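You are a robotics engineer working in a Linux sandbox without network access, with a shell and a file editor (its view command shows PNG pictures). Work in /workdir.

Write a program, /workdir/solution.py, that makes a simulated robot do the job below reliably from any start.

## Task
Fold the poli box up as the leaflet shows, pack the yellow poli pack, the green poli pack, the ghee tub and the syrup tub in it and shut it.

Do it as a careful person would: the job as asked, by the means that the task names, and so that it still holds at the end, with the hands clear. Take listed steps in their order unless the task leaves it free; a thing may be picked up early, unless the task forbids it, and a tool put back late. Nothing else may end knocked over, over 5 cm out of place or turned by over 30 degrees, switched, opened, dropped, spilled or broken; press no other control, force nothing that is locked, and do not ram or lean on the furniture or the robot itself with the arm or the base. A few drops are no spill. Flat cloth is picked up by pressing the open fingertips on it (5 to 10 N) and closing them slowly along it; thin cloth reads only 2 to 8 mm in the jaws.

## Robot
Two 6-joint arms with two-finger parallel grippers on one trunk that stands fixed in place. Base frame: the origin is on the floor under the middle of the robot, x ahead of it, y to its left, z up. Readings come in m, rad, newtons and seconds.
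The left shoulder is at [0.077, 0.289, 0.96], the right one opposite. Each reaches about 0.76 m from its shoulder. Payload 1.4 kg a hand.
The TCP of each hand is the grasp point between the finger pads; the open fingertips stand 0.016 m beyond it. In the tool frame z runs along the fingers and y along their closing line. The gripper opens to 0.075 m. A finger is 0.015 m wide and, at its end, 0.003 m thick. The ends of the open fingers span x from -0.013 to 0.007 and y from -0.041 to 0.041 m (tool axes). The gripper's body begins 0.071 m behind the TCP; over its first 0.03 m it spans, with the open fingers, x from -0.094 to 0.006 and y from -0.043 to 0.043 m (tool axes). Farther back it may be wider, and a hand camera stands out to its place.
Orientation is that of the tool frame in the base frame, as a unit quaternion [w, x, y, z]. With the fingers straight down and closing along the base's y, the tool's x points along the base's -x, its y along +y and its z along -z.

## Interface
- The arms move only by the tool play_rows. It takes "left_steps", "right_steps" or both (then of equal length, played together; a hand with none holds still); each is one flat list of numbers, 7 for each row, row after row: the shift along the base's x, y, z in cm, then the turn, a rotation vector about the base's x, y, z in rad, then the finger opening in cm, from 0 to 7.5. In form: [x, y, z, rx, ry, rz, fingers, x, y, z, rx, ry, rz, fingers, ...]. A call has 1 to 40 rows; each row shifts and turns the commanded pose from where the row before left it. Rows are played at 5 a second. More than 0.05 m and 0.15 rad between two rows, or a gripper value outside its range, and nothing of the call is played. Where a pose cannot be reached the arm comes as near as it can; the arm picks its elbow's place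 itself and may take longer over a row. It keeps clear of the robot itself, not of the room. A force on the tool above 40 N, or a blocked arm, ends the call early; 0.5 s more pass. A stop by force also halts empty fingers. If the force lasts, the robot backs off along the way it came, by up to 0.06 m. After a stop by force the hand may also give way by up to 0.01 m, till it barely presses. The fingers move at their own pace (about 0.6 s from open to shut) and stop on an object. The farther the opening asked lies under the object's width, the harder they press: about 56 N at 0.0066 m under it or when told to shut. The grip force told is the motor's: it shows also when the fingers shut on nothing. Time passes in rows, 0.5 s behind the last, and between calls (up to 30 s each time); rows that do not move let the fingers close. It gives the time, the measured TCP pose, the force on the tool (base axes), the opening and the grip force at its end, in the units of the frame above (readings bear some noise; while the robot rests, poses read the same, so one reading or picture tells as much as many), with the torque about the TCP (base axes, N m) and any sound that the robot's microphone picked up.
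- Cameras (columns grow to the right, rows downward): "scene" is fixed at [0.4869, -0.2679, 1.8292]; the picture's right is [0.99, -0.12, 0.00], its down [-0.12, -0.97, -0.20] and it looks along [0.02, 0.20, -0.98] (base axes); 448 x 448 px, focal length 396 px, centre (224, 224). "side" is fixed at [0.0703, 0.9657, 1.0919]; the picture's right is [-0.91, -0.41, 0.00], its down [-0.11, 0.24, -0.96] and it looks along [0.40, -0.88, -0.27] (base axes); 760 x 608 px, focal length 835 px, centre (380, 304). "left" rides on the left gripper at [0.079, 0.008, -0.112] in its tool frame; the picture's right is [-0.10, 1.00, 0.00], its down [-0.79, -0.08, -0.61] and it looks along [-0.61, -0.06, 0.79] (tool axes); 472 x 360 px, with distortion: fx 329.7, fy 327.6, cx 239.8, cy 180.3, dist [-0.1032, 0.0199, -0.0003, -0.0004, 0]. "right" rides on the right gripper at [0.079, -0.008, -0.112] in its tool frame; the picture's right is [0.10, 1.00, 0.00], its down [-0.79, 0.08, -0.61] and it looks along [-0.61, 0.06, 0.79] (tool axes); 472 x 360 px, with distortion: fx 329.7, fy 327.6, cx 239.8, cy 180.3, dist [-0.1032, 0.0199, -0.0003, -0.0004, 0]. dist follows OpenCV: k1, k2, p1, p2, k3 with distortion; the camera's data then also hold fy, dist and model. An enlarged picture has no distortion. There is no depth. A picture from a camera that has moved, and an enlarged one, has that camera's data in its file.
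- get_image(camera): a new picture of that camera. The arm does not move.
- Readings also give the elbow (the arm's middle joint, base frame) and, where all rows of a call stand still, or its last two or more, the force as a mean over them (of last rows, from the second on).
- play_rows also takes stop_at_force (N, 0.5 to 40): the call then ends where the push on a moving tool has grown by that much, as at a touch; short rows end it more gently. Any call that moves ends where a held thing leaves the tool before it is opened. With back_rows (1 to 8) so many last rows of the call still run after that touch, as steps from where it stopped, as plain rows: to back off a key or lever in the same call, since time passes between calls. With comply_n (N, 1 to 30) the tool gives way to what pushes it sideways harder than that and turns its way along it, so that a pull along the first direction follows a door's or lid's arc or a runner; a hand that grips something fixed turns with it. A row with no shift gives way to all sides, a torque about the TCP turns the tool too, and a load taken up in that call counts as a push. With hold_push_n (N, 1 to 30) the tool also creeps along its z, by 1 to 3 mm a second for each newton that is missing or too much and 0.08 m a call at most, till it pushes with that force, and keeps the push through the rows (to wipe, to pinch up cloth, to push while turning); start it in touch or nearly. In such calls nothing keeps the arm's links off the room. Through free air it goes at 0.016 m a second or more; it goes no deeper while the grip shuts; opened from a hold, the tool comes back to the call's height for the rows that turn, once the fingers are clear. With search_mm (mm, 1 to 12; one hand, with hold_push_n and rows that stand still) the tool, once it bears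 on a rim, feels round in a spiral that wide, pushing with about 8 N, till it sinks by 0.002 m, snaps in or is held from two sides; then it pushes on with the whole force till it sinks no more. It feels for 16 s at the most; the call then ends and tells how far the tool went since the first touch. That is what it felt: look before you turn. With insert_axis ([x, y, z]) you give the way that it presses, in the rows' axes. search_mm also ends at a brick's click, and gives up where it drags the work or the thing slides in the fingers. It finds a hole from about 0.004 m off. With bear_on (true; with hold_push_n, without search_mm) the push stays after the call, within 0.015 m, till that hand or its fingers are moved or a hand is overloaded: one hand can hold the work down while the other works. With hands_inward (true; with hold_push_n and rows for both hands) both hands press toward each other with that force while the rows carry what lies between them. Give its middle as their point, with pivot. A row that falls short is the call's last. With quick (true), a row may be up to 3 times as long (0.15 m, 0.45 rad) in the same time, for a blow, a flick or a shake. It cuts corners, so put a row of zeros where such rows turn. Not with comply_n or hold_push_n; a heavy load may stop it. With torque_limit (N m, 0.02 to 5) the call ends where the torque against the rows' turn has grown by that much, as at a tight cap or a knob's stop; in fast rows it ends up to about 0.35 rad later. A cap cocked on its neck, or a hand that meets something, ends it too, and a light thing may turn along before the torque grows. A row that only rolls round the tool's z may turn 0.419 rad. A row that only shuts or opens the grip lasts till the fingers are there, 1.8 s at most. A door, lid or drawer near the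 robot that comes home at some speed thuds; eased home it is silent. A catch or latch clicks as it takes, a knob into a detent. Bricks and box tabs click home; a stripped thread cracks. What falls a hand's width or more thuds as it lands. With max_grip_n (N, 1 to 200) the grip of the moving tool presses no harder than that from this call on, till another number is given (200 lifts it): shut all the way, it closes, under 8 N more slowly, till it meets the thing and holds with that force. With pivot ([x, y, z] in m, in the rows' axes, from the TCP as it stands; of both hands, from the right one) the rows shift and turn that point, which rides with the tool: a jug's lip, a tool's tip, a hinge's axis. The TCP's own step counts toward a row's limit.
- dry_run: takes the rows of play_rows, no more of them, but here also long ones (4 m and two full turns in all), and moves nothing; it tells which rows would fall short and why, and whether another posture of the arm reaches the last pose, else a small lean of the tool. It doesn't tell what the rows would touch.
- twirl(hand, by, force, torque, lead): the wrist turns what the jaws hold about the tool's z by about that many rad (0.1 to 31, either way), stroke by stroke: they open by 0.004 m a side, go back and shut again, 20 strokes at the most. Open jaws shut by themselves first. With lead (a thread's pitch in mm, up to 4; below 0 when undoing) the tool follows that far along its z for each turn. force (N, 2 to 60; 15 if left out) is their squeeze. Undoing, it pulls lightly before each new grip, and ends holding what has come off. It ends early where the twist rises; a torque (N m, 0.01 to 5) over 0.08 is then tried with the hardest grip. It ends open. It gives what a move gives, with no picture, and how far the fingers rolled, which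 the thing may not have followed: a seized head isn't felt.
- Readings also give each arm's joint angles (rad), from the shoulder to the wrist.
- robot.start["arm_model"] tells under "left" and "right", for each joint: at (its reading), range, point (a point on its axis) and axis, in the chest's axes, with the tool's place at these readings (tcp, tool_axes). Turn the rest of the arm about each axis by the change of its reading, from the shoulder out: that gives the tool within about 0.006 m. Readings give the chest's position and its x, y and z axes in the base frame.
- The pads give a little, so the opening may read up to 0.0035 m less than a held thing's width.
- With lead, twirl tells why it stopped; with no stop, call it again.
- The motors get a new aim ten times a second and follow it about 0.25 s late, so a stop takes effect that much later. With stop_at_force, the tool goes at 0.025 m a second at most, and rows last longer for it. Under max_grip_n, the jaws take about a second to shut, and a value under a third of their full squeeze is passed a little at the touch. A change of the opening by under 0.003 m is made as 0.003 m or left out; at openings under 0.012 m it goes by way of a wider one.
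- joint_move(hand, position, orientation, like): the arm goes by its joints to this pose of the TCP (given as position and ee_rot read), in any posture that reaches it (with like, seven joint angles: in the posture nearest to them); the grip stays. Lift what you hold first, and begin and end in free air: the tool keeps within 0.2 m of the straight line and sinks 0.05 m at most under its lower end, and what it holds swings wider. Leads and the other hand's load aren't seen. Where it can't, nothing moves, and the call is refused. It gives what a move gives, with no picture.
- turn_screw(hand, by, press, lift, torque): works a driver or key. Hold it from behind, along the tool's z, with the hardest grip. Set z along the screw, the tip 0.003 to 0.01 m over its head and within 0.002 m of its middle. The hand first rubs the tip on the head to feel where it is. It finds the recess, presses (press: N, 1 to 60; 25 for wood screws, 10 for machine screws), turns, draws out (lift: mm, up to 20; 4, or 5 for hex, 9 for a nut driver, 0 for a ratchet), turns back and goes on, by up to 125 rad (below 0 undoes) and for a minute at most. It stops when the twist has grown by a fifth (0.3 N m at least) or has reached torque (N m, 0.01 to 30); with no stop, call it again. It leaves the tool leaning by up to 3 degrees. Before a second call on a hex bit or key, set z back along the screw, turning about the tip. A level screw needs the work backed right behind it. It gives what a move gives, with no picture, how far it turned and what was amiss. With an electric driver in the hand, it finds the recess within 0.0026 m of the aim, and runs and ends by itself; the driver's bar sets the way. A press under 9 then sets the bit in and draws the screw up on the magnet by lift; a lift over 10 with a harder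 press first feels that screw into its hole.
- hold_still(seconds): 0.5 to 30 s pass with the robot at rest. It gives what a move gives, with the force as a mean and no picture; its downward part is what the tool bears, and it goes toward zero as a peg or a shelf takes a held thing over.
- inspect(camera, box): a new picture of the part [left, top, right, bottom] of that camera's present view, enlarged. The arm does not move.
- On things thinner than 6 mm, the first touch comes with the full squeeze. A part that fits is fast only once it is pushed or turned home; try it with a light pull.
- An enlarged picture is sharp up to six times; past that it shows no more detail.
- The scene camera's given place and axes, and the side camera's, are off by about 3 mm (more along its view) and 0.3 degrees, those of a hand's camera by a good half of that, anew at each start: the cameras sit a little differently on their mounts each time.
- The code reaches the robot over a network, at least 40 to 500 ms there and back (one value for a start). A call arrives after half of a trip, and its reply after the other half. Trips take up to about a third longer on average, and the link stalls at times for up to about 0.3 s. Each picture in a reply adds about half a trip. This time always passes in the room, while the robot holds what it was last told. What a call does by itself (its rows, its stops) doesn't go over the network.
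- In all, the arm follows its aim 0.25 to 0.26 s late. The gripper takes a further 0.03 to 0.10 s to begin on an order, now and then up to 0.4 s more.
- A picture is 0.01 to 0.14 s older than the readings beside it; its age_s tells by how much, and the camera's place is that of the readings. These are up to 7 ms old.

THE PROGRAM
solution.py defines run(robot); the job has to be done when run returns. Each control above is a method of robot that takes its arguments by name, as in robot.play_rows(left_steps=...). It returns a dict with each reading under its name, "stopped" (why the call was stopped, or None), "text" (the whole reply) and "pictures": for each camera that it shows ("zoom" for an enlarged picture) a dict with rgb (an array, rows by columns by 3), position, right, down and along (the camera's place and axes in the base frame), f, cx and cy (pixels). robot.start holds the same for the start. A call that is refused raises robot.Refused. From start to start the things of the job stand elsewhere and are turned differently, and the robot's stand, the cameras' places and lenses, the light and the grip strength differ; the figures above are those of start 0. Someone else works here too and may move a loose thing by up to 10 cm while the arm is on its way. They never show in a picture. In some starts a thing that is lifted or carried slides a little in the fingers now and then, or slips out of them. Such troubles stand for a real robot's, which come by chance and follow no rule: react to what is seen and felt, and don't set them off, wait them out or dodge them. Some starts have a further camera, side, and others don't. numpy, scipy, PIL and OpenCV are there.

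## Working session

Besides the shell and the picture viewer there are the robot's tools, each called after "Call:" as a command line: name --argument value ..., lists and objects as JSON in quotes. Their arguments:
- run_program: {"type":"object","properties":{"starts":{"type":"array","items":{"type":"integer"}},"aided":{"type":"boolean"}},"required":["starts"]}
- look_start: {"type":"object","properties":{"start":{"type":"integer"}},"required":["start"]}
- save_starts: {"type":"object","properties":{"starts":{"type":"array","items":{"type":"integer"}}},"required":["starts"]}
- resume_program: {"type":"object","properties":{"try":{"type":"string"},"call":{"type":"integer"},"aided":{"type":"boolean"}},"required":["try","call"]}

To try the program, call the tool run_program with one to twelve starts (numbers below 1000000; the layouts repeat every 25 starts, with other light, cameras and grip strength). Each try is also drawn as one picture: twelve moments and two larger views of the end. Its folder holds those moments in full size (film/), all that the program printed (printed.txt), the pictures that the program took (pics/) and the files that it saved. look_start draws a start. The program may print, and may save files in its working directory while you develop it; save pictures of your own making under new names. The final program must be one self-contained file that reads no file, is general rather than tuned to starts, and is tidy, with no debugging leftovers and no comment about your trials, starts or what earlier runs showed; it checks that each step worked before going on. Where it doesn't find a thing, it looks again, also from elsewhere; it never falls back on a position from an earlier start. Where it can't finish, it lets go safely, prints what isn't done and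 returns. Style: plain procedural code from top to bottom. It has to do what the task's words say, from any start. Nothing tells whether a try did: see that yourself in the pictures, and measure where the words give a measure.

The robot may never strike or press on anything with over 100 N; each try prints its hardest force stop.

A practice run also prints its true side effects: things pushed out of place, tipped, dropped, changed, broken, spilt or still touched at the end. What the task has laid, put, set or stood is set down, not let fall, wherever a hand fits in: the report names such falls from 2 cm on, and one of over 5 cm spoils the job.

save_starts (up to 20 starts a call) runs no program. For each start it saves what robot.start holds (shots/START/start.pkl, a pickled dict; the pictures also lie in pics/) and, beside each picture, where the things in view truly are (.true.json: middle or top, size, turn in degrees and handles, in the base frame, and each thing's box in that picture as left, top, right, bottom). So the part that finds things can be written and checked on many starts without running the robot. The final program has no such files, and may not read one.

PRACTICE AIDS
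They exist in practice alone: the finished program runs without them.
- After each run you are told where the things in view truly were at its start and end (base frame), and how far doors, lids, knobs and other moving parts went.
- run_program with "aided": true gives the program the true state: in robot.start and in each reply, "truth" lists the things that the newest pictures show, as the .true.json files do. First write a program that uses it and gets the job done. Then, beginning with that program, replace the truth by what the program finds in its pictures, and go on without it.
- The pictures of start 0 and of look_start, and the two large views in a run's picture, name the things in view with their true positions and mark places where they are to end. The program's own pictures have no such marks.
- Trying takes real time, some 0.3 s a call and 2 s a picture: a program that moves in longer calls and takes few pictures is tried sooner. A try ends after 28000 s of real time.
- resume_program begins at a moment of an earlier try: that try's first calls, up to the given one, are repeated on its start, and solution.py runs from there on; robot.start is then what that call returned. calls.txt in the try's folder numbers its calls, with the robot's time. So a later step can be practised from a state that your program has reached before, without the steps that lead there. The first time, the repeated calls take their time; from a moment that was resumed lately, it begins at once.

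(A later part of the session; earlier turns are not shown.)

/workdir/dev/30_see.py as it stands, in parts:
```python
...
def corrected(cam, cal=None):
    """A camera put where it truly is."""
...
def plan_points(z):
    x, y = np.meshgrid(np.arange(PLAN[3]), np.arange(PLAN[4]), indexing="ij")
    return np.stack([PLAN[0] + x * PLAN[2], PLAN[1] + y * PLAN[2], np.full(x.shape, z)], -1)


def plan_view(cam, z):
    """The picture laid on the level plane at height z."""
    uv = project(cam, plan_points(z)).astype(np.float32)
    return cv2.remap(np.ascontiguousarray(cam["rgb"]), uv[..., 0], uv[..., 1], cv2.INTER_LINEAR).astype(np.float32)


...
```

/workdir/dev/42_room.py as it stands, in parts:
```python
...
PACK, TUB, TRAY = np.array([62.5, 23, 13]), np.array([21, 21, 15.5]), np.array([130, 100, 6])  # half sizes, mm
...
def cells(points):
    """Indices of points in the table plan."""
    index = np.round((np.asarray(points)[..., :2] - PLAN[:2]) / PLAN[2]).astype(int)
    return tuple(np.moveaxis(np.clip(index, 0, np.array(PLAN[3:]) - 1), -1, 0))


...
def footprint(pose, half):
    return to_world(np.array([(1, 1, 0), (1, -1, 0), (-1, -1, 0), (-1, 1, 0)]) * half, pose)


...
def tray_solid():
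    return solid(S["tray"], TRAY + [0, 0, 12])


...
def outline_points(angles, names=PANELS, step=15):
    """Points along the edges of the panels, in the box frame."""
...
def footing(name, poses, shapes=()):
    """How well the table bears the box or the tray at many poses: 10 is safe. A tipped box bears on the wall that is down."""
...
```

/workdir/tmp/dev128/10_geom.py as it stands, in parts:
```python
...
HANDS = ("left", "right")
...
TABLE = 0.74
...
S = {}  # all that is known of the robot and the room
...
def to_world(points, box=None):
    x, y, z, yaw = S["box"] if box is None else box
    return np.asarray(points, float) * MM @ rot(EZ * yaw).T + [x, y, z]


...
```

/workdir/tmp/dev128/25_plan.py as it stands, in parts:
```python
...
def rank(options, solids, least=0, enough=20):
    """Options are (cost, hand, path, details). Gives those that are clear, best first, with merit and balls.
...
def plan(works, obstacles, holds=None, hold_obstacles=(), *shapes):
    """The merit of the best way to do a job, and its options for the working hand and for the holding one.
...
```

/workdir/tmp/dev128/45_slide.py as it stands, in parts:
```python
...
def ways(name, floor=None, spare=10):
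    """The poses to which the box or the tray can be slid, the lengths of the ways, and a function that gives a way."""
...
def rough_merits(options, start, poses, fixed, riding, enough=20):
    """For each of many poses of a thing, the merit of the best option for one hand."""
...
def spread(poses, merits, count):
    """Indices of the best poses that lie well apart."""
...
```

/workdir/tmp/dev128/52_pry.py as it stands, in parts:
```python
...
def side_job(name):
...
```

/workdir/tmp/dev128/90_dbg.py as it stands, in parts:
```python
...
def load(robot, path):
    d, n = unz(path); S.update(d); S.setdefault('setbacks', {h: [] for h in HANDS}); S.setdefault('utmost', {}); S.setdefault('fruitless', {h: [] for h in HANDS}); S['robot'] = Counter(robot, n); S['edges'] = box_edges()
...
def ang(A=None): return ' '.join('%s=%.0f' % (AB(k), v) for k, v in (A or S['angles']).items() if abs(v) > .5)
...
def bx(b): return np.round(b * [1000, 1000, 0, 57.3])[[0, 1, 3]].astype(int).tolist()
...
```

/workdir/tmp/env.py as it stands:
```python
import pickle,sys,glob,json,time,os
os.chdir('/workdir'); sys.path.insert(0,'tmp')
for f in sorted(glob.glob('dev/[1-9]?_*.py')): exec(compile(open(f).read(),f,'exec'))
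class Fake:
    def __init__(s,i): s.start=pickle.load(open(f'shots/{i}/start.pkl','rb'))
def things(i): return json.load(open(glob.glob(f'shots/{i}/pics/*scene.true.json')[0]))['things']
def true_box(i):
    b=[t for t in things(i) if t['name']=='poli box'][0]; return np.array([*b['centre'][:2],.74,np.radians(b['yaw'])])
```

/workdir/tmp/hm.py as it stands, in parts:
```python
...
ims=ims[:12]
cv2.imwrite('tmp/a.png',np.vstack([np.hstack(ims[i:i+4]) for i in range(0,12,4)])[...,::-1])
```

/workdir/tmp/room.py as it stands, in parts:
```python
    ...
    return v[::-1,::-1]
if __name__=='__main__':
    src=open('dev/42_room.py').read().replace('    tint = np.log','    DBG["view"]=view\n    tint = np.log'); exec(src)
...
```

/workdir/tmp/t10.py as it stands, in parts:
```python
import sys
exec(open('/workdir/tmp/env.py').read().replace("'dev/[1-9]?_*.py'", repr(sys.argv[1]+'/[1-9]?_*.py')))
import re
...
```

```bash
cd /workdir; head -14 runs/128_start1033/log.txt | cut -c1-200; sed -n 30,229p dev/42_room.py; ls tmp/*room* tmp/pr*.py 2>/dev/null; grep -l "S\['clutter'\]\|S\[\"clutter\"\]" tmp/*.py | head
```

```text
== look round
0.95 0.89 0.91 0.87 0.93 0.99 0.81 0.96 0.93 0.83 0.94 0.92 0.98 0.99 0.92 0.96 0.90 0.92 0.87 0.92 0.99 0.81 0.96 0.93 0.83 0.95 0.93 0.98 0.98 0.92 
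cal True [0, 2, 3, 1, 3, 1, 4, 2, 2, 3, 1, 1, 3, 1, 1] [394, -107, -19] z 739.1
    see tray #51 q0.92  d[1, 19, 0]
    see YPP #52 WIDE q0.72  d[6, 84, -89]
    see GPP #52 WIDE q0.45  d[0, 3, -90]
    see GT #52 WIDE q0.78  d[-48, -78, 0]
    see ST #52 WIDE q0.76  d[40, -83, 0]
@52 stage look round t=171 real=115
== fold up the sides
pry 
  ready [394, -107, -19] merit 68 r c2 [-112, 55, 1] t3 r-18 None cpu 0
Traceback (most recent call last):
  File "solution.py", line 2749, in run
def fill(outlines):
    """The cells of the table plan within polygons."""
    mask = np.zeros(PLAN[3:], np.uint8)
    for outline in outlines:
        cv2.fillPoly(mask, [np.round((np.asarray(outline)[:, :2] - PLAN[:2]) / PLAN[2]).astype(np.int32)[:, ::-1].copy()], 1)
    return mask > 0


def hull(mask):
    return cv2.convexHull((np.argwhere(mask) * PLAN[2] + PLAN[:2]).astype(np.float32))[:, 0]


def largest(mask):
    labels = ndimage.label(mask)[0]
    return mask & (labels == np.argmax(np.r_[0, np.bincount(labels.ravel())[1:]]))


def distances(mask):
    """How far (mm) each cell of the plan is from the marked ones."""
    return np.minimum(cv2.distanceTransform(np.uint8(~mask), cv2.DIST_L2, 5), 300) * PLAN[2] / MM


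def rectangle(mask):
    """The pose of the least rectangle about cells of the plan, with its x along its length."""
    middle, size, degrees = cv2.minAreaRect(hull(mask))
    return np.array([*middle, S["box"][2], np.radians(degrees + 90 * (size[1] > size[0]))])


def footprint(pose, half):
    return to_world(np.array([(1, 1, 0), (1, -1, 0), (-1, -1, 0), (-1, 1, 0)]) * half, pose)


def solid(pose, half):
    return block(pose[:3] + EZ * half[2] * MM, rot(EZ * pose[3]), half * MM)


def tray_solid():
    return solid(S["tray"], TRAY + [0, 0, 12])


def in_frame(pose, points):
    """Points (mm) in the frame of a thing."""
    return (points - pose[:3]) @ rot(EZ * pose[3]) / MM


def carrier(name):
    """What one of the goods lies on: the box, the tray or the table."""
    for thing, half in (("box", [90, 95]), ("tray", TRAY[:2])):
        if (np.abs(in_frame(S[thing], S["goods"][name][:3])[:2]) < half).all():
            return thing
    return "table"


def find_leaflet(cams, blank):
    """The middle of the foot of the leaflet's sheet and the way it faces, or None."""
    def rim(out):
        u, v = np.linspace(-0.95, 0.95, 14), np.linspace(0.05, 0.7, 6)
        sides = [np.c_[0 * v + sign * (1 + out), v, v] for sign in (-1, 1)]
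        return np.vstack([np.c_[u, 0 * u - out, 0 * u + max(0, -out)], *sides]) * LEAFLET

    u, v = (g.ravel() for g in np.meshgrid(np.linspace(-0.8, 0.8, 6), [0.2, 0.45, 0.7]))
    inner, outer = np.vstack([rim(-0.025), rim(-0.06), np.c_[u, v, v] * LEAFLET]), np.vstack([rim(0.03), rim(0.12)])
    maps, corners = [], np.array([(*point, TABLE) for point in hull(blank)])
    for cam in cams:
        rgb = cam["rgb"].astype(np.float32) / np.float32(S["paper"][cam.get("hand", "scene")])
        white = (rgb[..., 2] > 0.9 * rgb[..., 0]) & (rgb.min(2) > 0.55)
        white = ndimage.gaussian_filter(ndimage.binary_closing(white, iterations=2) * 2.0 - 1, 1.2)
        own = np.zeros(white.shape, np.uint8)
        paint(own, cam, corners)
        maps.append(np.where(cam["hidden"], 0, np.where(own, -1, white)).astype(np.float32))

    def score(poses):
        return sum(sign * np.nansum(probe(white, cam, placed(points / MM, poses)), 1)
                   for cam, white in zip(cams, maps) for sign, points in ((1, inner), (-1, outer)))

    poses = np.mgrid[0.25:1.0:0.02, -0.5:0.8:0.02, 0:1, -2.2:0.3:0.08].reshape(4, -1).T + [0, 0, TABLE, 0]
    for step in (0.005, 0.002, 0.002, 0):
        scores = np.concatenate([score(part) for part in np.array_split(poses, len(poses) // 2000 + 1)])
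        best = poses[scores.argmax()]
        poses = best + np.mgrid[-3:4, -3:4, 0:1, -3:4].reshape(4, -1).T * step * np.array([1, 1, 0, 4])
    return best if scores.max() > 50 else None


def front_edge(table, seen):
    """The line before the robot where the cells that look like table begin: its normal, and how far off it is."""
    points, table, best = plan_points(0)[seen], table[seen], (-np.inf, EX, 0)
    for degrees in np.arange(-65, 65, 0.5):
        inward = turn(EZ, degrees) @ EX
        on, off = (np.cumsum(np.histogram((points[part] @ inward).clip(-0.1), 250, (-0.1, 0.4))[0]) for part in (table, ~table))
        steps = (on - off)[30:] - 2 * (on - off)[15:-15] + (on - off)[:-30] - on[:-30]
        best = max(best, (steps.max(), inward, 0.002 * (steps.argmax() + 16) - 0.1), key=lambda entry: entry[0])
    return best[1], best[2] + 0.004


def read_room(cams, close_ups=(), back_views=()):
    """Where the table is and what stands on it, from scene pictures of the flat blank; hand pictures fill in what those miss."""
    blank = fill([to_world(np.c_[panel[3], np.zeros(len(panel[3]))]) for panel in PANELS.values()])
    view, seen, overlooked = np.zeros((*PLAN[3:], 3)), fill([]), fill([])
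    for cam in [*cams[::-1], *close_ups]:
        new = ~seen & (plan_view(dict(cam, rgb=~cam["hidden"] * np.float32(1)), TABLE) > 0.99)
        if "hand" in cam:
            new &= plan_points(0)[..., 0] > 0.3
            view[new] = plan_view(cam, TABLE)[new] * S["paper"]["scene"] / S["paper"][cam["hand"]]
        else:
            view[new], overlooked = plan_view(cam, TABLE)[new], overlooked | new
        seen |= new
    view = ndimage.gaussian_filter(view, (1, 1, 0)) + 4
    paper = S["paper"]["scene"] = np.median(view[blank & seen], 0)
    tint = np.log(view[..., ::2] / view[..., 1:2])
    ring = ndimage.binary_dilation(blank, iterations=12) & ~ndimage.binary_dilation(blank, iterations=3) & seen
    wood = np.median(tint[ring & (tint[..., 0] - tint[..., 1] > np.log(paper[0] / paper[2]) + 0.12)], 0)
    sunlit = (view[..., 0] > 240) & (view[..., 2] < 0.8 * view[..., 0]) & (view[..., 1] > 0.7 * view[..., 0])
    table = seen & ((np.abs(tint - wood) < [0.11, 0.13]).all(-1) & (view[..., 1] > 0.22 * paper[1]) | sunlit)
    table = ndimage.binary_opening(table | ndimage.binary_dilation(blank, iterations=2), iterations=2)
    labels = ndimage.label(table)[0]
    table &= np.bincount(labels.ravel(), overlooked.ravel())[labels] > 2500
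    sure = table & ~ndimage.binary_dilation(blank, iterations=3) | ndimage.binary_erosion(blank, iterations=12)
    teal = seen & (distances(fill([hull(sure)])) < 60) & (tint[..., 0] - np.log(paper[0] / paper[1]) < -0.3)
    S["tray"] = rectangle(teal & ndimage.binary_fill_holes(largest(ndimage.binary_closing(teal, iterations=3))))
    known = [footprint(S["tray"], TRAY)]
    inward, edge = front_edge(table, overlooked & ~ndimage.binary_dilation(blank | fill(known), iterations=3))
    outline = hull((sure | fill([footprint(S["tray"], TRAY - 10)])) & (plan_points(0) @ inward > edge))
    top = fill([outline])
    things, faint = (ndimage.binary_opening(top & seen & ~table & (np.abs(tint - wood) > limit).any(-1), iterations=4)
                     for limit in (0.2, 0.11))
    leaflet = find_leaflet([*cams, *back_views], blank)
    if leaflet is not None:
        foot, M = leaflet[:3], rot(EZ * leaflet[3])
        A, b = block(foot + M @ (LEAFLET * [0, 0.5, 0.5]), M, LEAFLET * [1, 0.55, 0.53])
        face = M @ unit([0, -LEAFLET[2], LEAFLET[1]])
        S["room"]["leaflet"] = np.vstack([A, face]), np.r_[b, face @ foot + 0.005]
        sheet = foot + np.array([(1, 0, 0), (1, 1, 1), (-1, 1, 1), (-1, 0, 0)]) * LEAFLET @ M.T
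        eye = cams[0]["position"]
        known.append(eye + (sheet - eye) * (eye[2] - TABLE) / (eye[2] - sheet[:, 2:]))
    unknown = ~ndimage.binary_dilation(fill(known), iterations=8)
    things = ndimage.binary_propagation(ndimage.binary_opening(things & unknown, iterations=5), mask=faint & unknown)
    trunk = np.linalg.norm(plan_points(0), axis=-1) < 0.11
    things = distances(distances(things) > 45) > 30  # gaps are closed, and a rim is added where the table's colour is mirrored
    S["clutter"], S["top"], S["inward"] = distances(things | trunk), distances(~top), inward
    for hand, way in zip(HANDS, np.outer([1, -1], cross(EZ, inward))):  # beyond the table's ends there may be a wall
        S["room"][hand] = -way[None], np.array([-max(S["feet"][hand][0] @ way + 0.2, (outline @ way[:2]).max())])


def look_over(place, distances, count):
    """Hand pictures of a part of the table which the scene camera may not take in."""
    hand, pictures = HANDS[int(place[1] < 0)], []
    for pose in viewpoints(hand, place, distances, count, 0.3):
        travel(hand, pose, 130)
        pictures.append(corrected(hand_picture(hand)))
    park(hand)
    return pictures


def outline_points(angles, names=PANELS, step=15):
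    """Points along the edges of the panels, in the box frame."""
    frames, points = panel_frames(angles), []
    for name in names:
        flat = np.vstack([along_outline(PANELS[name][3], step)[0], PANELS[name][3]])
        points.append(np.c_[flat, np.full(len(flat), CARD / 2)] @ frames[name][0].T + frames[name][1])
    return np.vstack(points)


def swept(states):
    return np.vstack([outline_points({**S["angles"], **state}, step=25) for state in states])


def placed(points, boxes):
    """Points of the box frame in the base frame, for each of many poses of the box."""
    c, s, (x, y, z) = np.cos(boxes[:, 3:]), np.sin(boxes[:, 3:]), np.asarray(points, float).T * MM
    return np.stack([c * x - s * y, s * x + c * y, z + 0 * c], -1) + boxes[:, None, :3]


def floor_room(name):
    """How far each cell of the plan is from what lies on the table, other than this thing and its load."""
    outlines = [footprint(pose, GOODS[k][0]) for k, pose in S["goods"].items() if carrier(k) == "table"]
    if name != "tray":
        outlines.append(footprint(S["tray"], TRAY))
    else:
        lows = [to_world(points[points[:, 2] < 45]) for points in (outline_points(S["angles"], [panel], 5) for panel in PANELS)]
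        outlines += [cv2.convexHull(low[:, :2].astype(np.float32))[:, 0] for low in lows if len(low)]
    return distances(fill(outlines))


def footing(name, poses, shapes=()):
    """How well the table bears the box or the tray at many poses: 10 is safe. A tipped box bears on the wall that is down."""
    def inside(*points):
        return S["top"][cells(placed([(*point, 0) for point in points], poses))].min(1)

    x, y = (80, 85) if name == "box" else (105, 75)
    margins = [inside((x, y), (x, -y), (-x, y), (-x, -y)) + 6, (inside((0, 80 * (name == "box"))) - 20) / 3]
    return np.min(margins + [inside((0, 185 * np.sign(shape["base"]))) / 2 for shape in shapes if "base" in shape], 0)


def elbow_room(name, poses, points, floor=None, shapes=()):
    """How far (mm) points of the box or the tray keep from all else, and no more than its footing, at many poses."""
    world, floor = placed(points, poses), floor_room(name) if floor is None else floor
    gaps = [floor[cells(world[:, points[:, 2] < 45])].min(1), S["clutter"][cells(world[:, points[:, 2] < 120])].min(1),
            footing(name, poses, shapes)]
    gaps += [(A @ world.swapaxes(1, 2) - b[:, None]).max(1).min(1) / MM for A, b in (SHELF, *S["room"].values())]
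    return np.min(gaps, 0)
tmp/prof.py
tmp/room.py
tmp/rooms.pkl
tmp/pv.py
tmp/r135.py
tmp/rm.py
tmp/rm2.py
tmp/room.py
tmp/solution_113.py
tmp/t38.py
```

```bash
cd /workdir; cat > tmp/rp.py <<'E'
import sys
exec(open('/workdir/tmp/env.py').read())
import re
def plot(tag, cam):
    im=plan_view(cam,TABLE).clip(0,255).astype(np.uint8)
    im[S['clutter']<1]=im[S['clutter']<1]//2+np.uint8([127,0,0])
    im[(S['top']<4)&(S['top']>0)]=(0,255,0)
    P=plan_points(TABLE+0.01)
    for k,(A,b) in S['room'].items():
        m=(P@A.T-b).max(-1)<0
        if k=='leaflet': m=np.any([(plan_points(TABLE+z)@A.T-b).max(-1)<0 for z in (.005,.05,.1,.2)],0)
        im[m]=im[m]//2+np.uint8([0,0,127])
    for p in to_world(outline_points(S['angles'],step=5)): im[cells(p)]=(255,255,0)
    for p in np.vstack([np.linspace(a,b,60) for a,b in zip(footprint(S['tray'],TRAY),np.roll(footprint(S['tray'],TRAY),1,0))]): im[cells(p)]=(0,255,255)
    im=np.ascontiguousarray(im[::-1,::-1]); cv2.putText(im,tag,(5,15),0,.5,(255,255,255),1); return im
if __name__=='__main__':
    ims=[]
    for a in sys.argv[1:]:
        r,n=(a.split(':')+[None])[:2]; r='runs/'+r
        st=re.findall(r'@(\d+) ',open(r+'/log.txt').read()); n=n or st[-1]
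        load(None,f'{r}/state_{n}.pkz'); ims.append(plot(a,corrected(S['scene'])))
    ims+=[0*ims[0]]*(-len(ims)%3)
    cv2.imwrite('tmp/a.png',np.vstack([np.hstack(ims[i:i+3]) for i in range(0,len(ims),3)])[...,::-1])
E
OMP_NUM_THREADS=1 python3 tmp/rp.py 128_start1033 128_start1025 128_start1028 128_start1032 128_start1024 121_start1008
```

```text
(no output)
```

View /workdir/tmp/a.png

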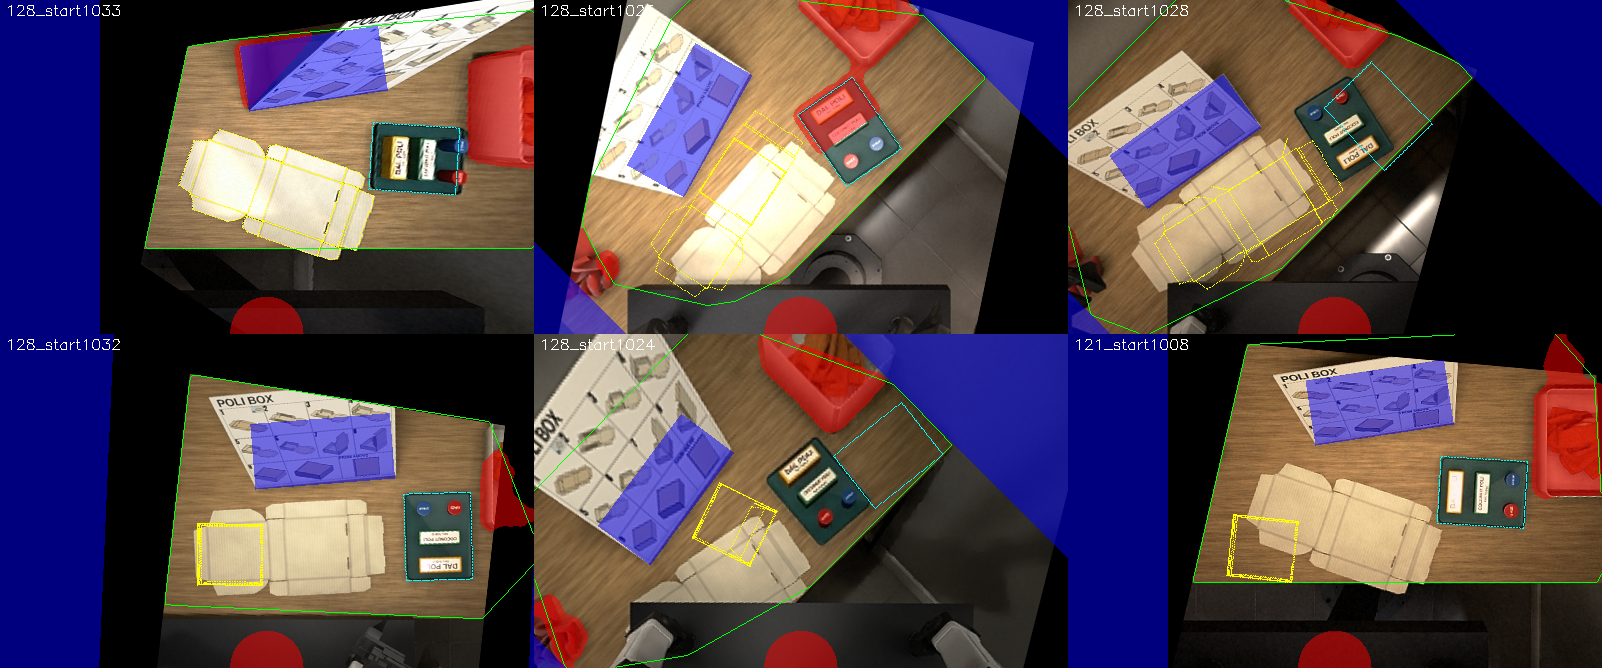

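```bash
cd /workdir; sed -n 3,9p runs/128_start1025/log.txt | cut -c1-160; echo; grep -v "work lag\|drag lag" runs/128_start1028/log.txt | cut -c1-150 | sed -n 3,62p; python3 - <<'E'
import json,glob,numpy as np
for r in sorted(glob.glob('runs/12[148]_*')):
    f=sorted(glob.glob(r+'/pics/*scene.json'))[0]; print(r[-4:],np.round(json.load(open(f))['position'],2).tolist(),end='; ')
E
```

```text
cal True [0, 1, 1, 2, 2, 1, 2, 2, 1, 1, 2, 3, 1, 2, 3] [371, 92, 49] z 740.9
    see tray #51 q0.25 NO d[0, 0, 0]
    see tray #52 WIDE q0.36 NO d[0, 0, 0]
    see tray #55 left WIDE q0.58 NO d[0, 0, 0]
    see tray #58 left WIDE q0.58 NO d[0, 0, 0]
    see tray #61 right WIDE q0.62 NO d[0, 0, 0]
    see tray #64 right WIDE q0.69 NO d[0, 0, 0]

cal True [0, 2, 2, 2, 2, 1, 1, 1, 2, 1, 2, 3, 2, 2] [399, 271, 36] z 740.0
    see tray #51 q1.00  d[-2, -2, 0]
    see YPP #52 WIDE q1.00  d[-73, -46, -90]
    see GPP #52 WIDE q0.67  d[-6, -4, -90]
    see GT #52 WIDE q0.78  d[93, 6, 0]
    see ST #52 WIDE q0.61  d[45, 82, 0]
@52 stage look round t=176 real=117
== fold up the sides
pry 
  ready [399, 271, 36] merit 70 l c0 [-112, 0, 1] t3 r-26 None cpu 0
    see box #60 q1.00  d[-2, -1, 0] 
@60 done t=208 real=131
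lift_side LS=88 LFE=-15 LBE=-15
  slide tray [611, -29, 32] -> [631, -109, 42]
      pinch gap 2.4 r c2 [-98, -262, 5] t14 r2
    see tray #70 q1.00  d[1, 10, 1]
setback: there is no room for it
    see tray #71 q1.00  d[0, 0, 0]
    see box #72 q1.00  d[0, 0, 0] LS=4 LFE=-2 LBE=1
@72 done t=236 real=154
pry 
  ready [397, 270, 36] merit 52 l c0 [112, 0, 1] t3 r-54 None cpu 0
    see box #80 q1.00  d[-1, 0, 0] 
@80 done t=268 real=171
lift_side RS=88 RFE=-15 RBE=-15
  slide box [396, 269, 36] -> [396, 129, 36]
    see box #90 q0.67  d[1, 49, -4] 
    see box #91 q1.00  d[-4, 6, 0] 
  ready [394, 184, 33] merit 32 l c5 [100, -6, 22] t21 r-51 r c9 [-35, -55, 7] t35 r79 cpu 2
    see box #103 q1.00  d[-8, -12, -1] RS=95 RFE=-43 RBE=-43
@103 done t=377 real=229
pry 
  slide box [386, 172, 31] -> [406, 192, 31]
      pinch gap 2.1 l c1 [91, -20, 28] t0 r-41
    see box #113 q0.99  d[-3, -1, 0] RS=90
  ready [403, 191, 31] merit 70 l c0 [-112, 0, 1] t3 r-19 None cpu 2
    see box #121 q0.98  d[-2, -1, 0] 
@121 done t=432 real=258
lift_side LS=88 LFE=-15 LBE=-15
  slide tray [632, -99, 43] -> [652, -139, 43]
      pinch gap 2.4 r c2 [-71, -291, 5] t14 r-17
    see tray #131 q1.00  d[0, 10, 1]
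setback: there is no room for it
    see tray #132 q1.00  d[0, -1, 0]
    see box #133 q1.00  d[0, 0, 0] LS=9 LFE=-2 LBE=0
@133 done t=462 real=287
pry 
  ready [401, 190, 31] merit 70 l c0 [-112, 0, 1] t3 r-19 None cpu 0
    see box #141 q0.84  d[0, 0, 0] 
@141 done t=498 real=302
lift_side LS=88 LFE=-15 LBE=-15
setback: there is no room for it
    see tray #142 q1.00  d[0, 1, 0]
    see box #143 q1.00  d[0, 0, 0] LS=11 LFE=-2 LBE=0
@143 done t=498 real=317
pry 
  ready [400, 189, 31] merit 70 l c0 [-112, 0, 1] t3 r-19 None cpu 0
    see box #151 q0.82  d[1, 1, 0] 
@151 done t=535 real=332
lift_side LS=88 LFE=-15 LBE=-15
1000 [0.52, -0.2, 1.85]; 1001 [0.28, 0.33, 1.79]; 1002 [0.25, -0.06, 1.93]; 1003 [0.23, -0.07, 1.92]; 1004 [0.7, 0.19, 1.77]; 1005 [0.02, 0.01, 1.49]; 1006 [0.46, 0.22, 1.86]; 1007 [0.12, -0.43, 1.76]; 1008 [0.65, -0.23, 1.79]; 1009 [0.3, -0.3, 1.85]; 1010 [0.54, 0.16, 1.82]; 1011 [0.12, -0.03, 1.9]; 1012 [0.95, 0.02, 2.18]; 1013 [0.02, 0.02, 1.49]; 1014 [0.38, -0.38, 2.18]; 1015 [0.29, -0.26, 1.89]; 1016 [0.39, -0.3, 1.87]; 1017 [0.36, -0.17, 1.82]; 1018 [0.69, 0.42, 1.74]; 1019 [0.26, -0.28, 1.82]; 1020 [0.25, 0.3, 1.82]; 1021 [0.3, -0.13, 1.79]; 1022 [0.14, -0.25, 1.86]; 1023 [0.01, 0.02, 1.49]; 1024 [0.01, 0.01, 1.48]; 1025 [0.42, -0.28, 1.83]; 1026 [0.63, 0.16, 1.8]; 1027 [0.26, -0.06, 1.9]; 1028 [0.27, -0.37, 2.21]; 1029 [0.73, 0.2, 1.75]; 1030 [0.35, -0.09, 1.88]; 1031 [0.24, -0.44, 2.13]; 1032 [0.32, -0.34, 1.8]; 1033 [0.6, 0.62, 1.42]; 1034 [0.5, -0.08, 2.15]; 1035 [0.63, -0.05, 1.77]; 
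```

View /workdir/runs/128_start1032/film.png

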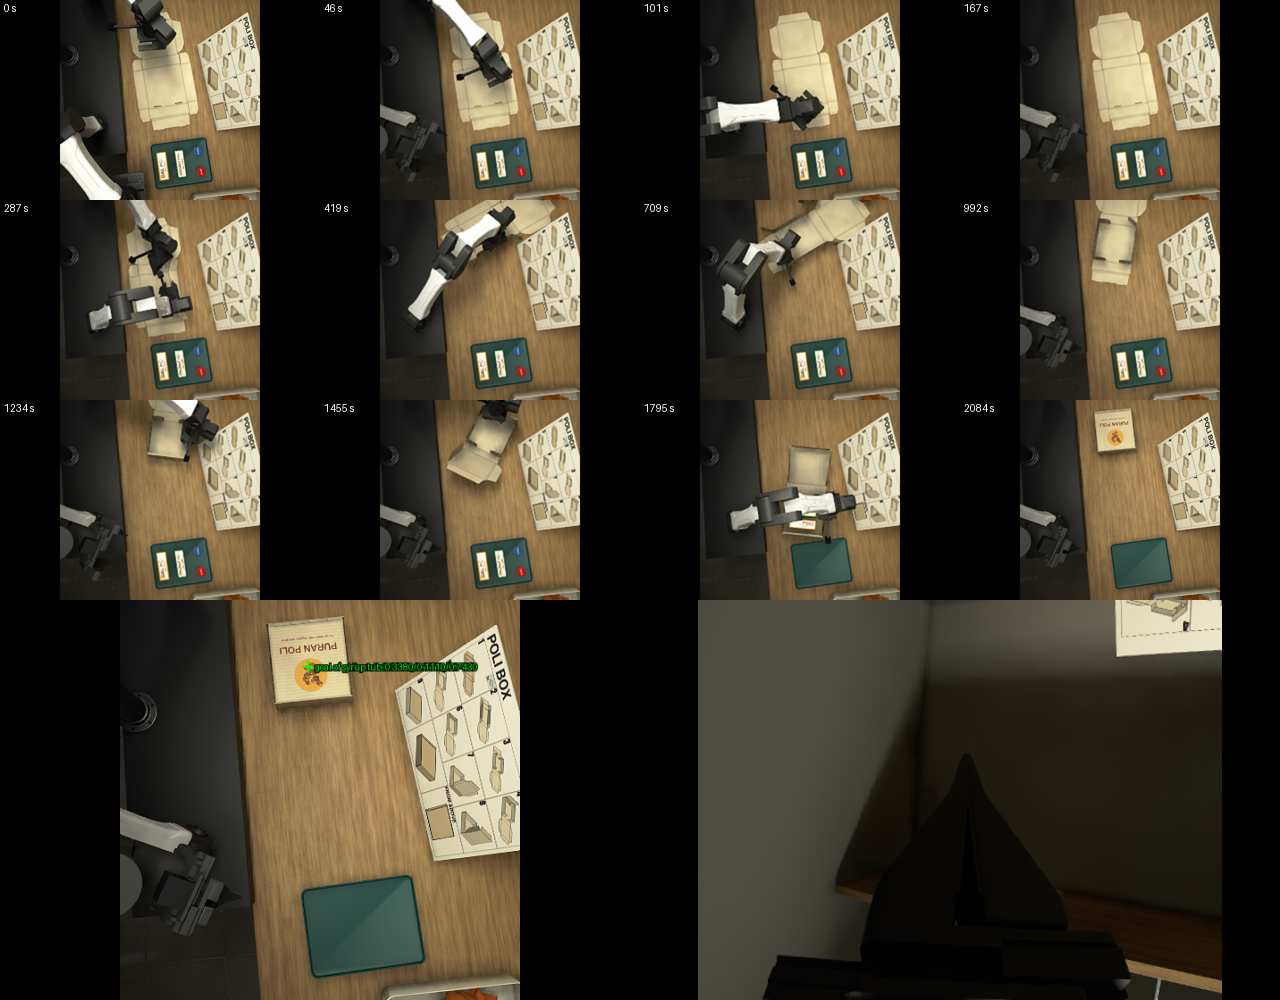

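```bash
cd /workdir; sed -n 10,16p runs/128_start1025/log.txt | cut -c1-120; sed -n '/== shut/,$p' runs/128_start1024/log.txt | grep -v "work lag\|drag lag\|pinch gap" | cut -c1-170; ls runs/128_start1025/pics/*.png | sed -n '18,36p' | xargs -n1 basename | tr '\n' ' '; cat tmp/pc.py
```

```text
    see tray #65 WIDE q0.86  d[70, 96, -90]
    see tray #66 q0.96  d[-1, -1, 0]
    see YPP #67 WIDE q1.00  d[69, 48, -90]
    see GPP #67 WIDE q0.66  d[4, 3, 90]
    see GT #67 WIDE q0.97  d[-90, -8, 0]
    see ST #67 WIDE q0.72  d[-39, -82, 0]
@67 stage look round t=248 real=166
== shut the box
shut_lid BW=88 L=93 LF=87
  slide tray [386, -31, 139] -> [626, -271, 129]
    see tray #498 q1.00  d[10, 9, -1]
  slide box [459, 174, 43] -> [439, 194, 143]
    see box #508 q0.97  d[0, -11, 0] LLW=94 RLW=89
  ready [439, 184, 144] merit 44 l c10 [0, 131, 195] t22 r1 r c12 [0, 103, 38] t29 r102 cpu 9
    see box #580 q0.87  d[-9, 4, -1] BW=56 L=38 RLW=79 LF=75
@580 done t=1965 real=1341
shut_lid BW=88 L=93 LF=87
  ready [431, 187, 143] merit 47 l c10 [0, 24, 193] t21 r-15 r c12 [0, 103, 38] t29 r104 cpu 0
    see box #652 q0.90  d[-5, 2, -1] BW=56 L=39 RLW=83 LF=77
@652 done t=2108 real=1444
shut_lid BW=88 L=93 LF=87
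  ready [425, 190, 142] merit 47 l c10 [0, 21, 192] t21 r-16 r c12 [0, 103, 38] t29 r106 cpu 0
    see box #725 q0.92  d[-3, -2, 0] BW=55 L=39 RLW=90 LF=75
@725 done t=2253 real=1566
shut_lid BW=88 L=93 LF=87
  ready [422, 188, 142] merit 47 l c10 [0, 23, 192] t21 r-15 r c12 [0, 103, 38] t29 r105 cpu 0
    see box #799 q0.88  d[-3, -8, 1] BW=57 L=39 RLW=82 LF=76
@799 done t=2400 real=1691
shut_lid BW=88 L=93 LF=87
  ready [419, 180, 144] merit 47 l c10 [0, 20, 192] t21 r-13 r c12 [0, 103, 38] t29 r103 cpu 0
   >> 817 _/g/tuck_flap/shut_lid ['stopped in row 1 (left hand): the held thing left the tool; the commanded pose is now the measured one']
    see box #837 q0.87  d[3, 11, 2] BW=55 L=40 RLW=87 LF=76
@837 done t=2490 real=1762
shut_lid BW=88 L=93 LF=87
  ready [422, 191, 145] merit 47 l c10 [0, 23, 192] t21 r-13 r c12 [0, 103, 38] t29 r102 cpu 0
   >> 855 _/g/tuck_flap/shut_lid ['stopped in row 3 (left hand): the held thing left the tool; the commanded pose is now the measured one']
   >> 859 _/g/tuck_flap/shut_lid ['stopped in row 3 (left hand): the held thing left the tool; the commanded pose is now the measured one']
   >> 865 _/g/tuck_flap/shut_lid ['stopped in row 3 (left hand): the force on the tool passed its limit at 42 N (the readings are from after the stop); the commanded pose
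setback: stopped in row 3 (left hand): the force on the tool passed its limit at 42 N (the readings are from after the stop); the commanded pose is now the measured one
    see tray #875 q1.00  d[0, 0, 0]
    see box #876 q0.62  d[7, 7, 8] RS=97 BW=94 L=7 LF=91
    see box #877 q0.62  d[0, 0, 0] RS=98 BW=94 L=7 RLW=91 LF=91
@877 done t=2586 real=1843
Stopped, as the lid does not stay shut - not done: shut the box
  slide tray [636, -262, 128] -> [516, -62, 38]
    see tray #887 q1.00  d[6, -12, 0]
    see tray #897 q1.00  d[1, 0, 0]
END 897 real 1871 LS=89 RS=98 LFE=90 RFE=90 LBE=89 RBE=88 FW=90 WT=90 IW=90 BW=94 L=7 LLW=94 RLW=91 LF=91
043_right.png 045_right.png 048_right.png 051_zoom.png 054_right.png 056_right.png 059_right.png 063_left.png 066_left.png 068_left.png 071_zoom.png 072_zoom.png 075_left.png 079_left.png 083_right.png 087_right.png 089_zoom.png 090_zoom.png 092_zoom.png import sys,glob; sys.path.insert(0,'/workdir/tmp'); from mont import mont
def pic(run,n):
    calls=[int(l.split()[0]) for l in open(f'/workdir/runs/{run}/calls.txt') if 'inspect' in l or 'get_image' in l]
    fs=[f for f in sorted(glob.glob(f'/workdir/runs/{run}/pics/*.png'),key=lambda f:int(f.split('/')[-1].split('_')[0])) if '/000_' not in f]
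    return fs[len(fs)-len(calls)+calls.index(n)]
if __name__=='__main__':
    fs=[];run=None
    for a in sys.argv[2:]:
        if a.endswith('.png'): fs.append(a)
        elif '_' in a: run=a
        else: fs.append(pic(run,int(a)))
    mont(fs,int(sys.argv[1]))
```

```bash
cd /workdir; python3 tmp/pc.py 4 128_start1024 487 508 580 652 128_start1025 51 52 66 runs/128_start1024/film/11_*.png; sed -n '/== pack/,/== shut/p' runs/128_start1024/log.txt | grep -E "see (YPP|GPP|GT|ST)" | tail -4; sed -n '/== fold the lid/,/== pack/p' runs/128_start1024/log.txt | grep "see box" | cut -c1-130;  sed -n '509,580p' runs/128_start1024/calls.txt | awk '{printf "%s ", $2}'
```

```text
    see YPP #484 q1.00  d[0, -1, 0]
    see GPP #485 q0.69  d[3, 2, -1]
    see GT #486 q0.61  d[0, 0, 0]
    see ST #487 q0.61  d[0, 0, 0]
    see box #318 q0.99  d[0, 0, 0] 
    see box #329 q0.99  d[-2, 2, 0] BW=21 L=-3
    see box #340 q0.98  d[-8, 6, 2] BW=35 L=10
    see box #355 q0.98  d[1, 0, 0] LLW=92 LF=-5
    see box #365 q0.95  d[2, -7, 0] 
    see box #380 q0.95  d[-3, -1, 0] RLW=91 LF=-8
    see box #390 q0.93  d[-1, -1, 0] 
    see box #404 q0.97  d[-7, -4, -1] LF=61
1834.1 1834.4 1836.3 1845.1 1847.1 1855.9 1857.5 1859.0 1860.4 1861.7 1863.1 1864.5 1865.9 1867.3 1868.7 1870.2 1871.8 1873.2 1874.6 1876.1 1877.4 1878.4 1881.4 1882.8 1884.2 1885.8 1887.2 1888.5 1889.9 1891.3 1892.9 1894.5 1895.9 1897.3 1898.7 1900.1 1901.1 1904.0 1905.4 1906.8 1908.2 1909.6 1911.0 1912.4 1913.9 1915.5 1917.1 1918.5 1919.8 1921.2 1922.7 1923.7 1926.7 1928.0 1929.6 1931.0 1932.4 1933.8 1935.2 1936.7 1938.2 1939.8 1941.2 1942.6 1944.0 1945.4 1946.3 1949.9 1951.5 1957.1 1965.3 1965.6 
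```

View /workdir/tmp/a.png

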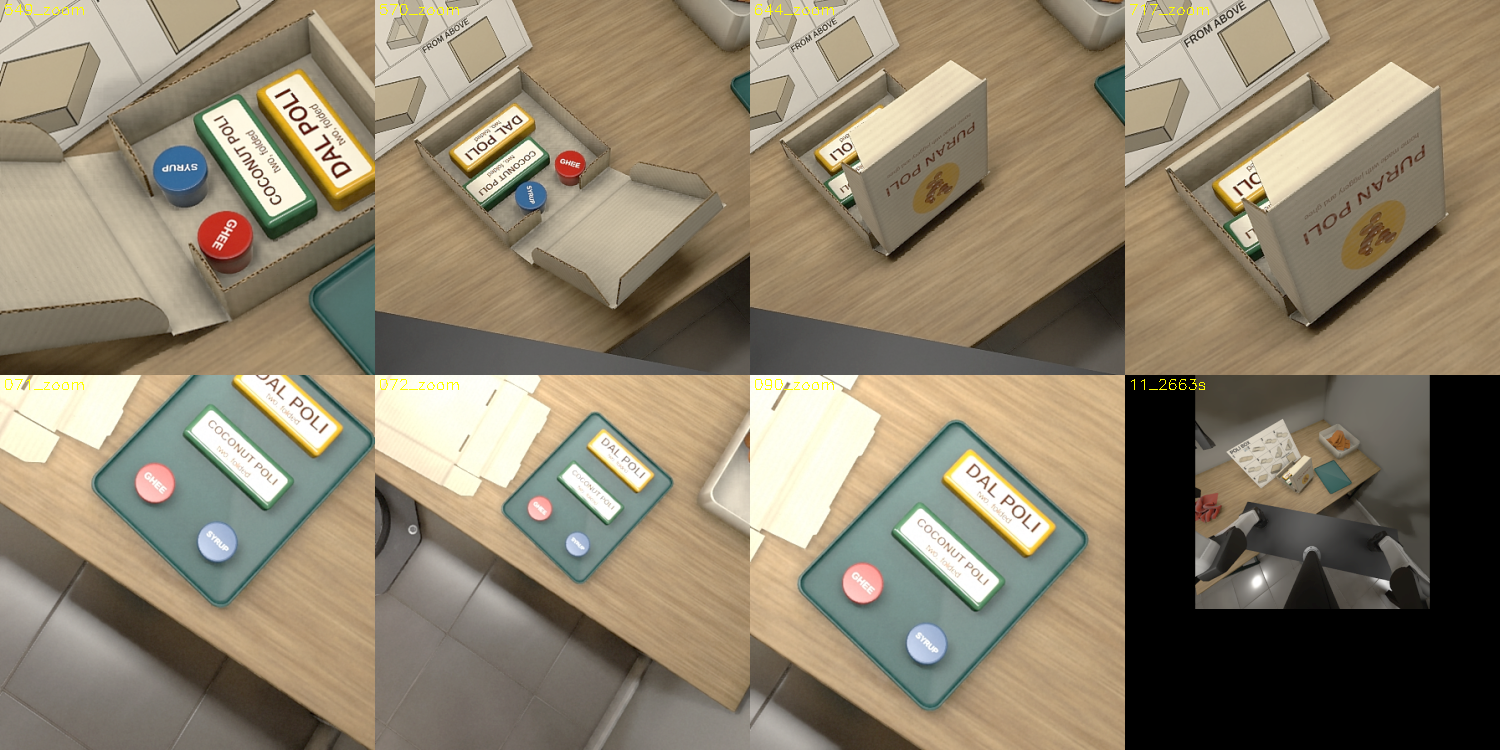

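```bash
cd /workdir; ls runs/128_start1024/film | tr '\n' ' '; sed -n '/== shut/,$p' runs/128_start1032/log.txt | grep -v "work lag\|drag lag\|pinch gap" | cut -c1-170 | head -14; cat tmp/x10.py; python3 - <<'E'
import cv2,glob,numpy as np
fs=sorted(glob.glob('/workdir/runs/128_start1024/film/*.png'))[8:11]
ims=[cv2.imread(f) for f in fs]; print(ims[0].shape)
import sys; sys.path.insert(0,'/workdir/tmp'); from pc import pic
z=cv2.imread(pic('128_start1024',652)); print(z.shape)
h,w=ims[0].shape[:2]
out=[cv2.resize(i[int(.15*h):int(.5*h),int(.25*w):int(.6*w)],(500,500),interpolation=cv2.INTER_CUBIC) for i in ims[1:]]+[cv2.resize(z[int(.35*z.shape[0]):int(.9*z.shape[0]),int(.1*z.shape[1]):int(.65*z.shape[1])],(500,500),interpolation=cv2.INTER_CUBIC)]
cv2.imwrite('/workdir/tmp/a.png',np.hstack(out))
E
```

```text
00_0s.png 01_48s.png 02_101s.png 03_216s.png 04_377s.png 05_619s.png 06_867s.png 07_1080s.png 08_1342s.png 09_1834s.png 10_2269s.png 11_2663s.png == shut the box
shut_lid BW=88 L=93 LF=87
  slide box [396, -25, 170] -> [336, -285, 350]
    see box #498 q0.97  d[-3, 2, 0] 
    see box #508 q0.98  d[4, -1, -1] 
  ready [340, -286, 348] merit 30 r c10 [0, 137, 182] t15 r24 l c11 [-12, 103, 38] t15 r-100 cpu 8
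   >> 523 _/g/tuck_flap/shut_lid ['stopped in row 3 (left hand): the arm was blocked (hand on something outside); the commanded pose is now the measured one']
setback: stopped in row 3 (left hand): the arm was blocked (hand on something outside); the commanded pose is now the measured one
    see tray #534 q1.00  d[0, 0, 0]
    see box #535 q0.97  d[0, -5, 1] BW=54 L=46 LLW=108 LF=62
@535 done t=1868 real=1307
shut_lid BW=88 L=93 LF=87
  slide box [340, -290, 350] -> [340, 90, 180]
    see box #545 q0.97  d[-2, 0, 0] 
@wrap('tuck_flap')
def _(f, hand, tuck, backing, last):
    DBG['on'] = 1
    r = f(hand, tuck, backing, last); DBG['on'] = 0
    print('tuck', r); peek('after', hand, other(hand))
    if not r:
        side((0,0,60),0.3); scene_picture(surroundings('box', 0.02)); raise Trouble('end')
    return r
@wrap('play')
def _(f, paths, *a, **k):
    f(paths, *a, **k)
    if DBG.get('on'): print('    ', *[lag(h) for h in paths])
@wrap('shut_lid')
def _(f, hand, strokes, hold):
    start = S['box']; end = np.r_[to_world([OFF[0], OFF[1], 0]), start[3] + np.radians(OFF[2])]
    strokes = [[carried(p, start, end) for p in s] for s in strokes]
    f(hand, strokes, (*hold[:2], [carried(hold[2][0], start, end)], hold[3]))
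def run(robot):
    sys.stdout = open('log.txt', 'w', buffering=1)
    load(robot, PATH)
    try:
        attempt(shut_job, shut_lid, {"back wall": 88.0, "lid": 93.0, "lid flap": 87.0}, 44)
    except Trouble: pass
    except Exception: traceback.print_exc(file=sys.stdout)
(400, 640, 3)
(448, 448, 3)
```

View /workdir/tmp/a.png

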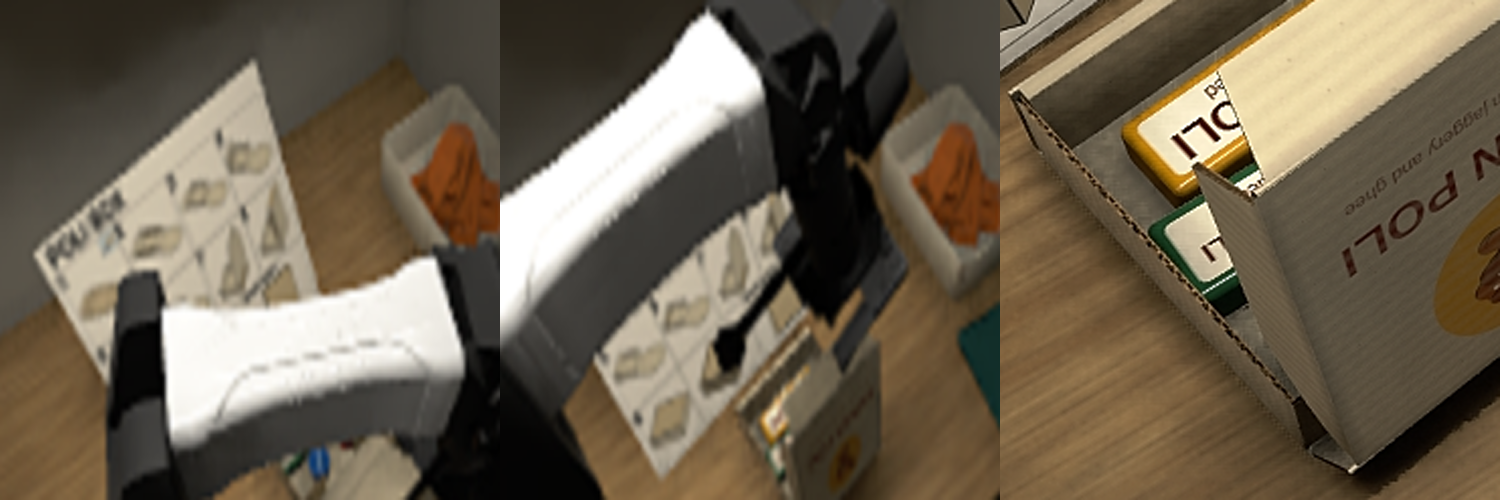

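```bash
cd /workdir; cat > tmp/t11.py <<'E'
exec(open('/workdir/tmp/env.py').read())
load(None,'runs/128_start1028/state_163.pkz')
print(S['feet'], bx(S['box']), ang())
t=time.time()
job=side_job('left side'); works,obst,holds,hobs=job
start=S['box']; boxes,lengths,route=ways('box'); print(len(boxes), np.degrees(boxes[:,3]).min(), np.degrees(boxes[:,3]).max(), boxes.min(0)*100, boxes.max(0)*100)
m=rough_merits(works,start,boxes,[tray_solid()],obst); print('finite',np.isfinite(m).sum(),time.time()-t)
for k in spread(boxes,m,12):
    S['box']=boxes[k]; j=side_job('left side'); r=rank(j[0],[*j[1],tray_solid()]); h=rank(j[2](),[*j[3],tray_solid()])
    print(bx(boxes[k]),'%.0f'%m[k],[sum(e[1][1]==x for e in r) for x in HANDS],[sum(e[1][1]==x for e in h) for x in HANDS],plan(*j)[0], footing('box',boxes[k][None]))
    S['box']=start
E
OMP_NUM_THREADS=1 python3 tmp/t11.py; grep -h "ready" runs/121_start1003/log.txt runs/113_start103/log.txt | head -8 | cut -c1-130;  grep -h "slide" runs/121_start1003/log.txt | head -6
```

```text
{'left': (array([0.1, 0.3, 1. ]), -1.0), 'right': (array([ 0.1, -0.3,  1. ]), 1.0)} [401, 190, 32] LS=12 RS=89 LFE=-2 RFE=-42 RBE=-43
561 -78.42069546644777 81.57930453355225 [  16.1    9.    74.  -136.9] [ 50.1  79.   74.  142.4]
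finite 237 2.949909210205078
[401, 190, 62] 20 [13, 0] [300, 0] -inf [41.7]
[421, 190, 32] 20 [19, 0] [202, 0] -inf [59.9]
[441, 150, 62] 20 [12, 0] [324, 0] -inf [41.7]
[441, 170, 42] 20 [17, 0] [234, 0] -inf [54.9]
[441, 210, 42] 20 [19, 0] [220, 0] -inf [64.7]
[461, 150, 32] 20 [19, 0] [163, 0] -inf [59.9]
[461, 190, 52] 20 [17, 0] [246, 0] -inf [59.9]
[481, 150, 52] 20 [16, 0] [220, 0] -inf [54.9]
[401, 210, 42] 19 [15, 0] [252, 0] -inf [54.8]
[401, 250, 42] 19 [15, 0] [229, 0] -inf [60.6]
[321, 210, 82] 19 [6, 0] [186, 0] -inf [16.7]
[321, 250, 82] 19 [9, 0] [164, 0] -inf [22.9]
  ready [401, 272, 37] merit 70 l c0 [-112, 0, 1] t3 r-26 None cpu 0
  ready [400, 272, 37] merit 51 l c0 [112, 0, 1] t3 r-54 None cpu 0
  ready [428, 137, 32] merit 32 l c6 [100, 29, 22] t21 r-49 r c8 [-35, -20, 7] t35 r79 cpu 3
  ready [437, 145, 31] merit 68 l c2 [-112, 55, 1] t3 r-20 None cpu 3
  ready [495, 45, 110] merit 16 r c11 [-100, 30, 23] t33 r10 l c6 [35, -20, 6] t21 r36 cpu 9
  ready [488, 51, 111] merit 56 r c12 [-122, 124, 30] t2 r-34 l c2 [0, -55, 6] t21 r-4 cpu 0
  ready [485, 52, 112] merit 57 r c0 [-66, 113, 32] t2 r-109 l c4 [60, -180, 6] t21 r-41 cpu 0
  ready [403, 129, 152] merit 66 l c0 [116, -117, 30] t1 r100 r c4 [-60, 125, 6] t21 r83 cpu 3
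  slide tray [614, -27, 32] -> [714, -187, -68]
  slide box [400, 271, 37] -> [440, 71, 37]
  slide box [418, 125, 31] -> [438, 145, 31]
  slide tray [710, -184, -67] -> [750, -204, -57]
  slide box [436, 144, 31] -> [496, 44, 111]
  slide box [480, 51, 113] -> [400, 131, 153]grep: runs/113_start103/log.txt: No such file or directory
```

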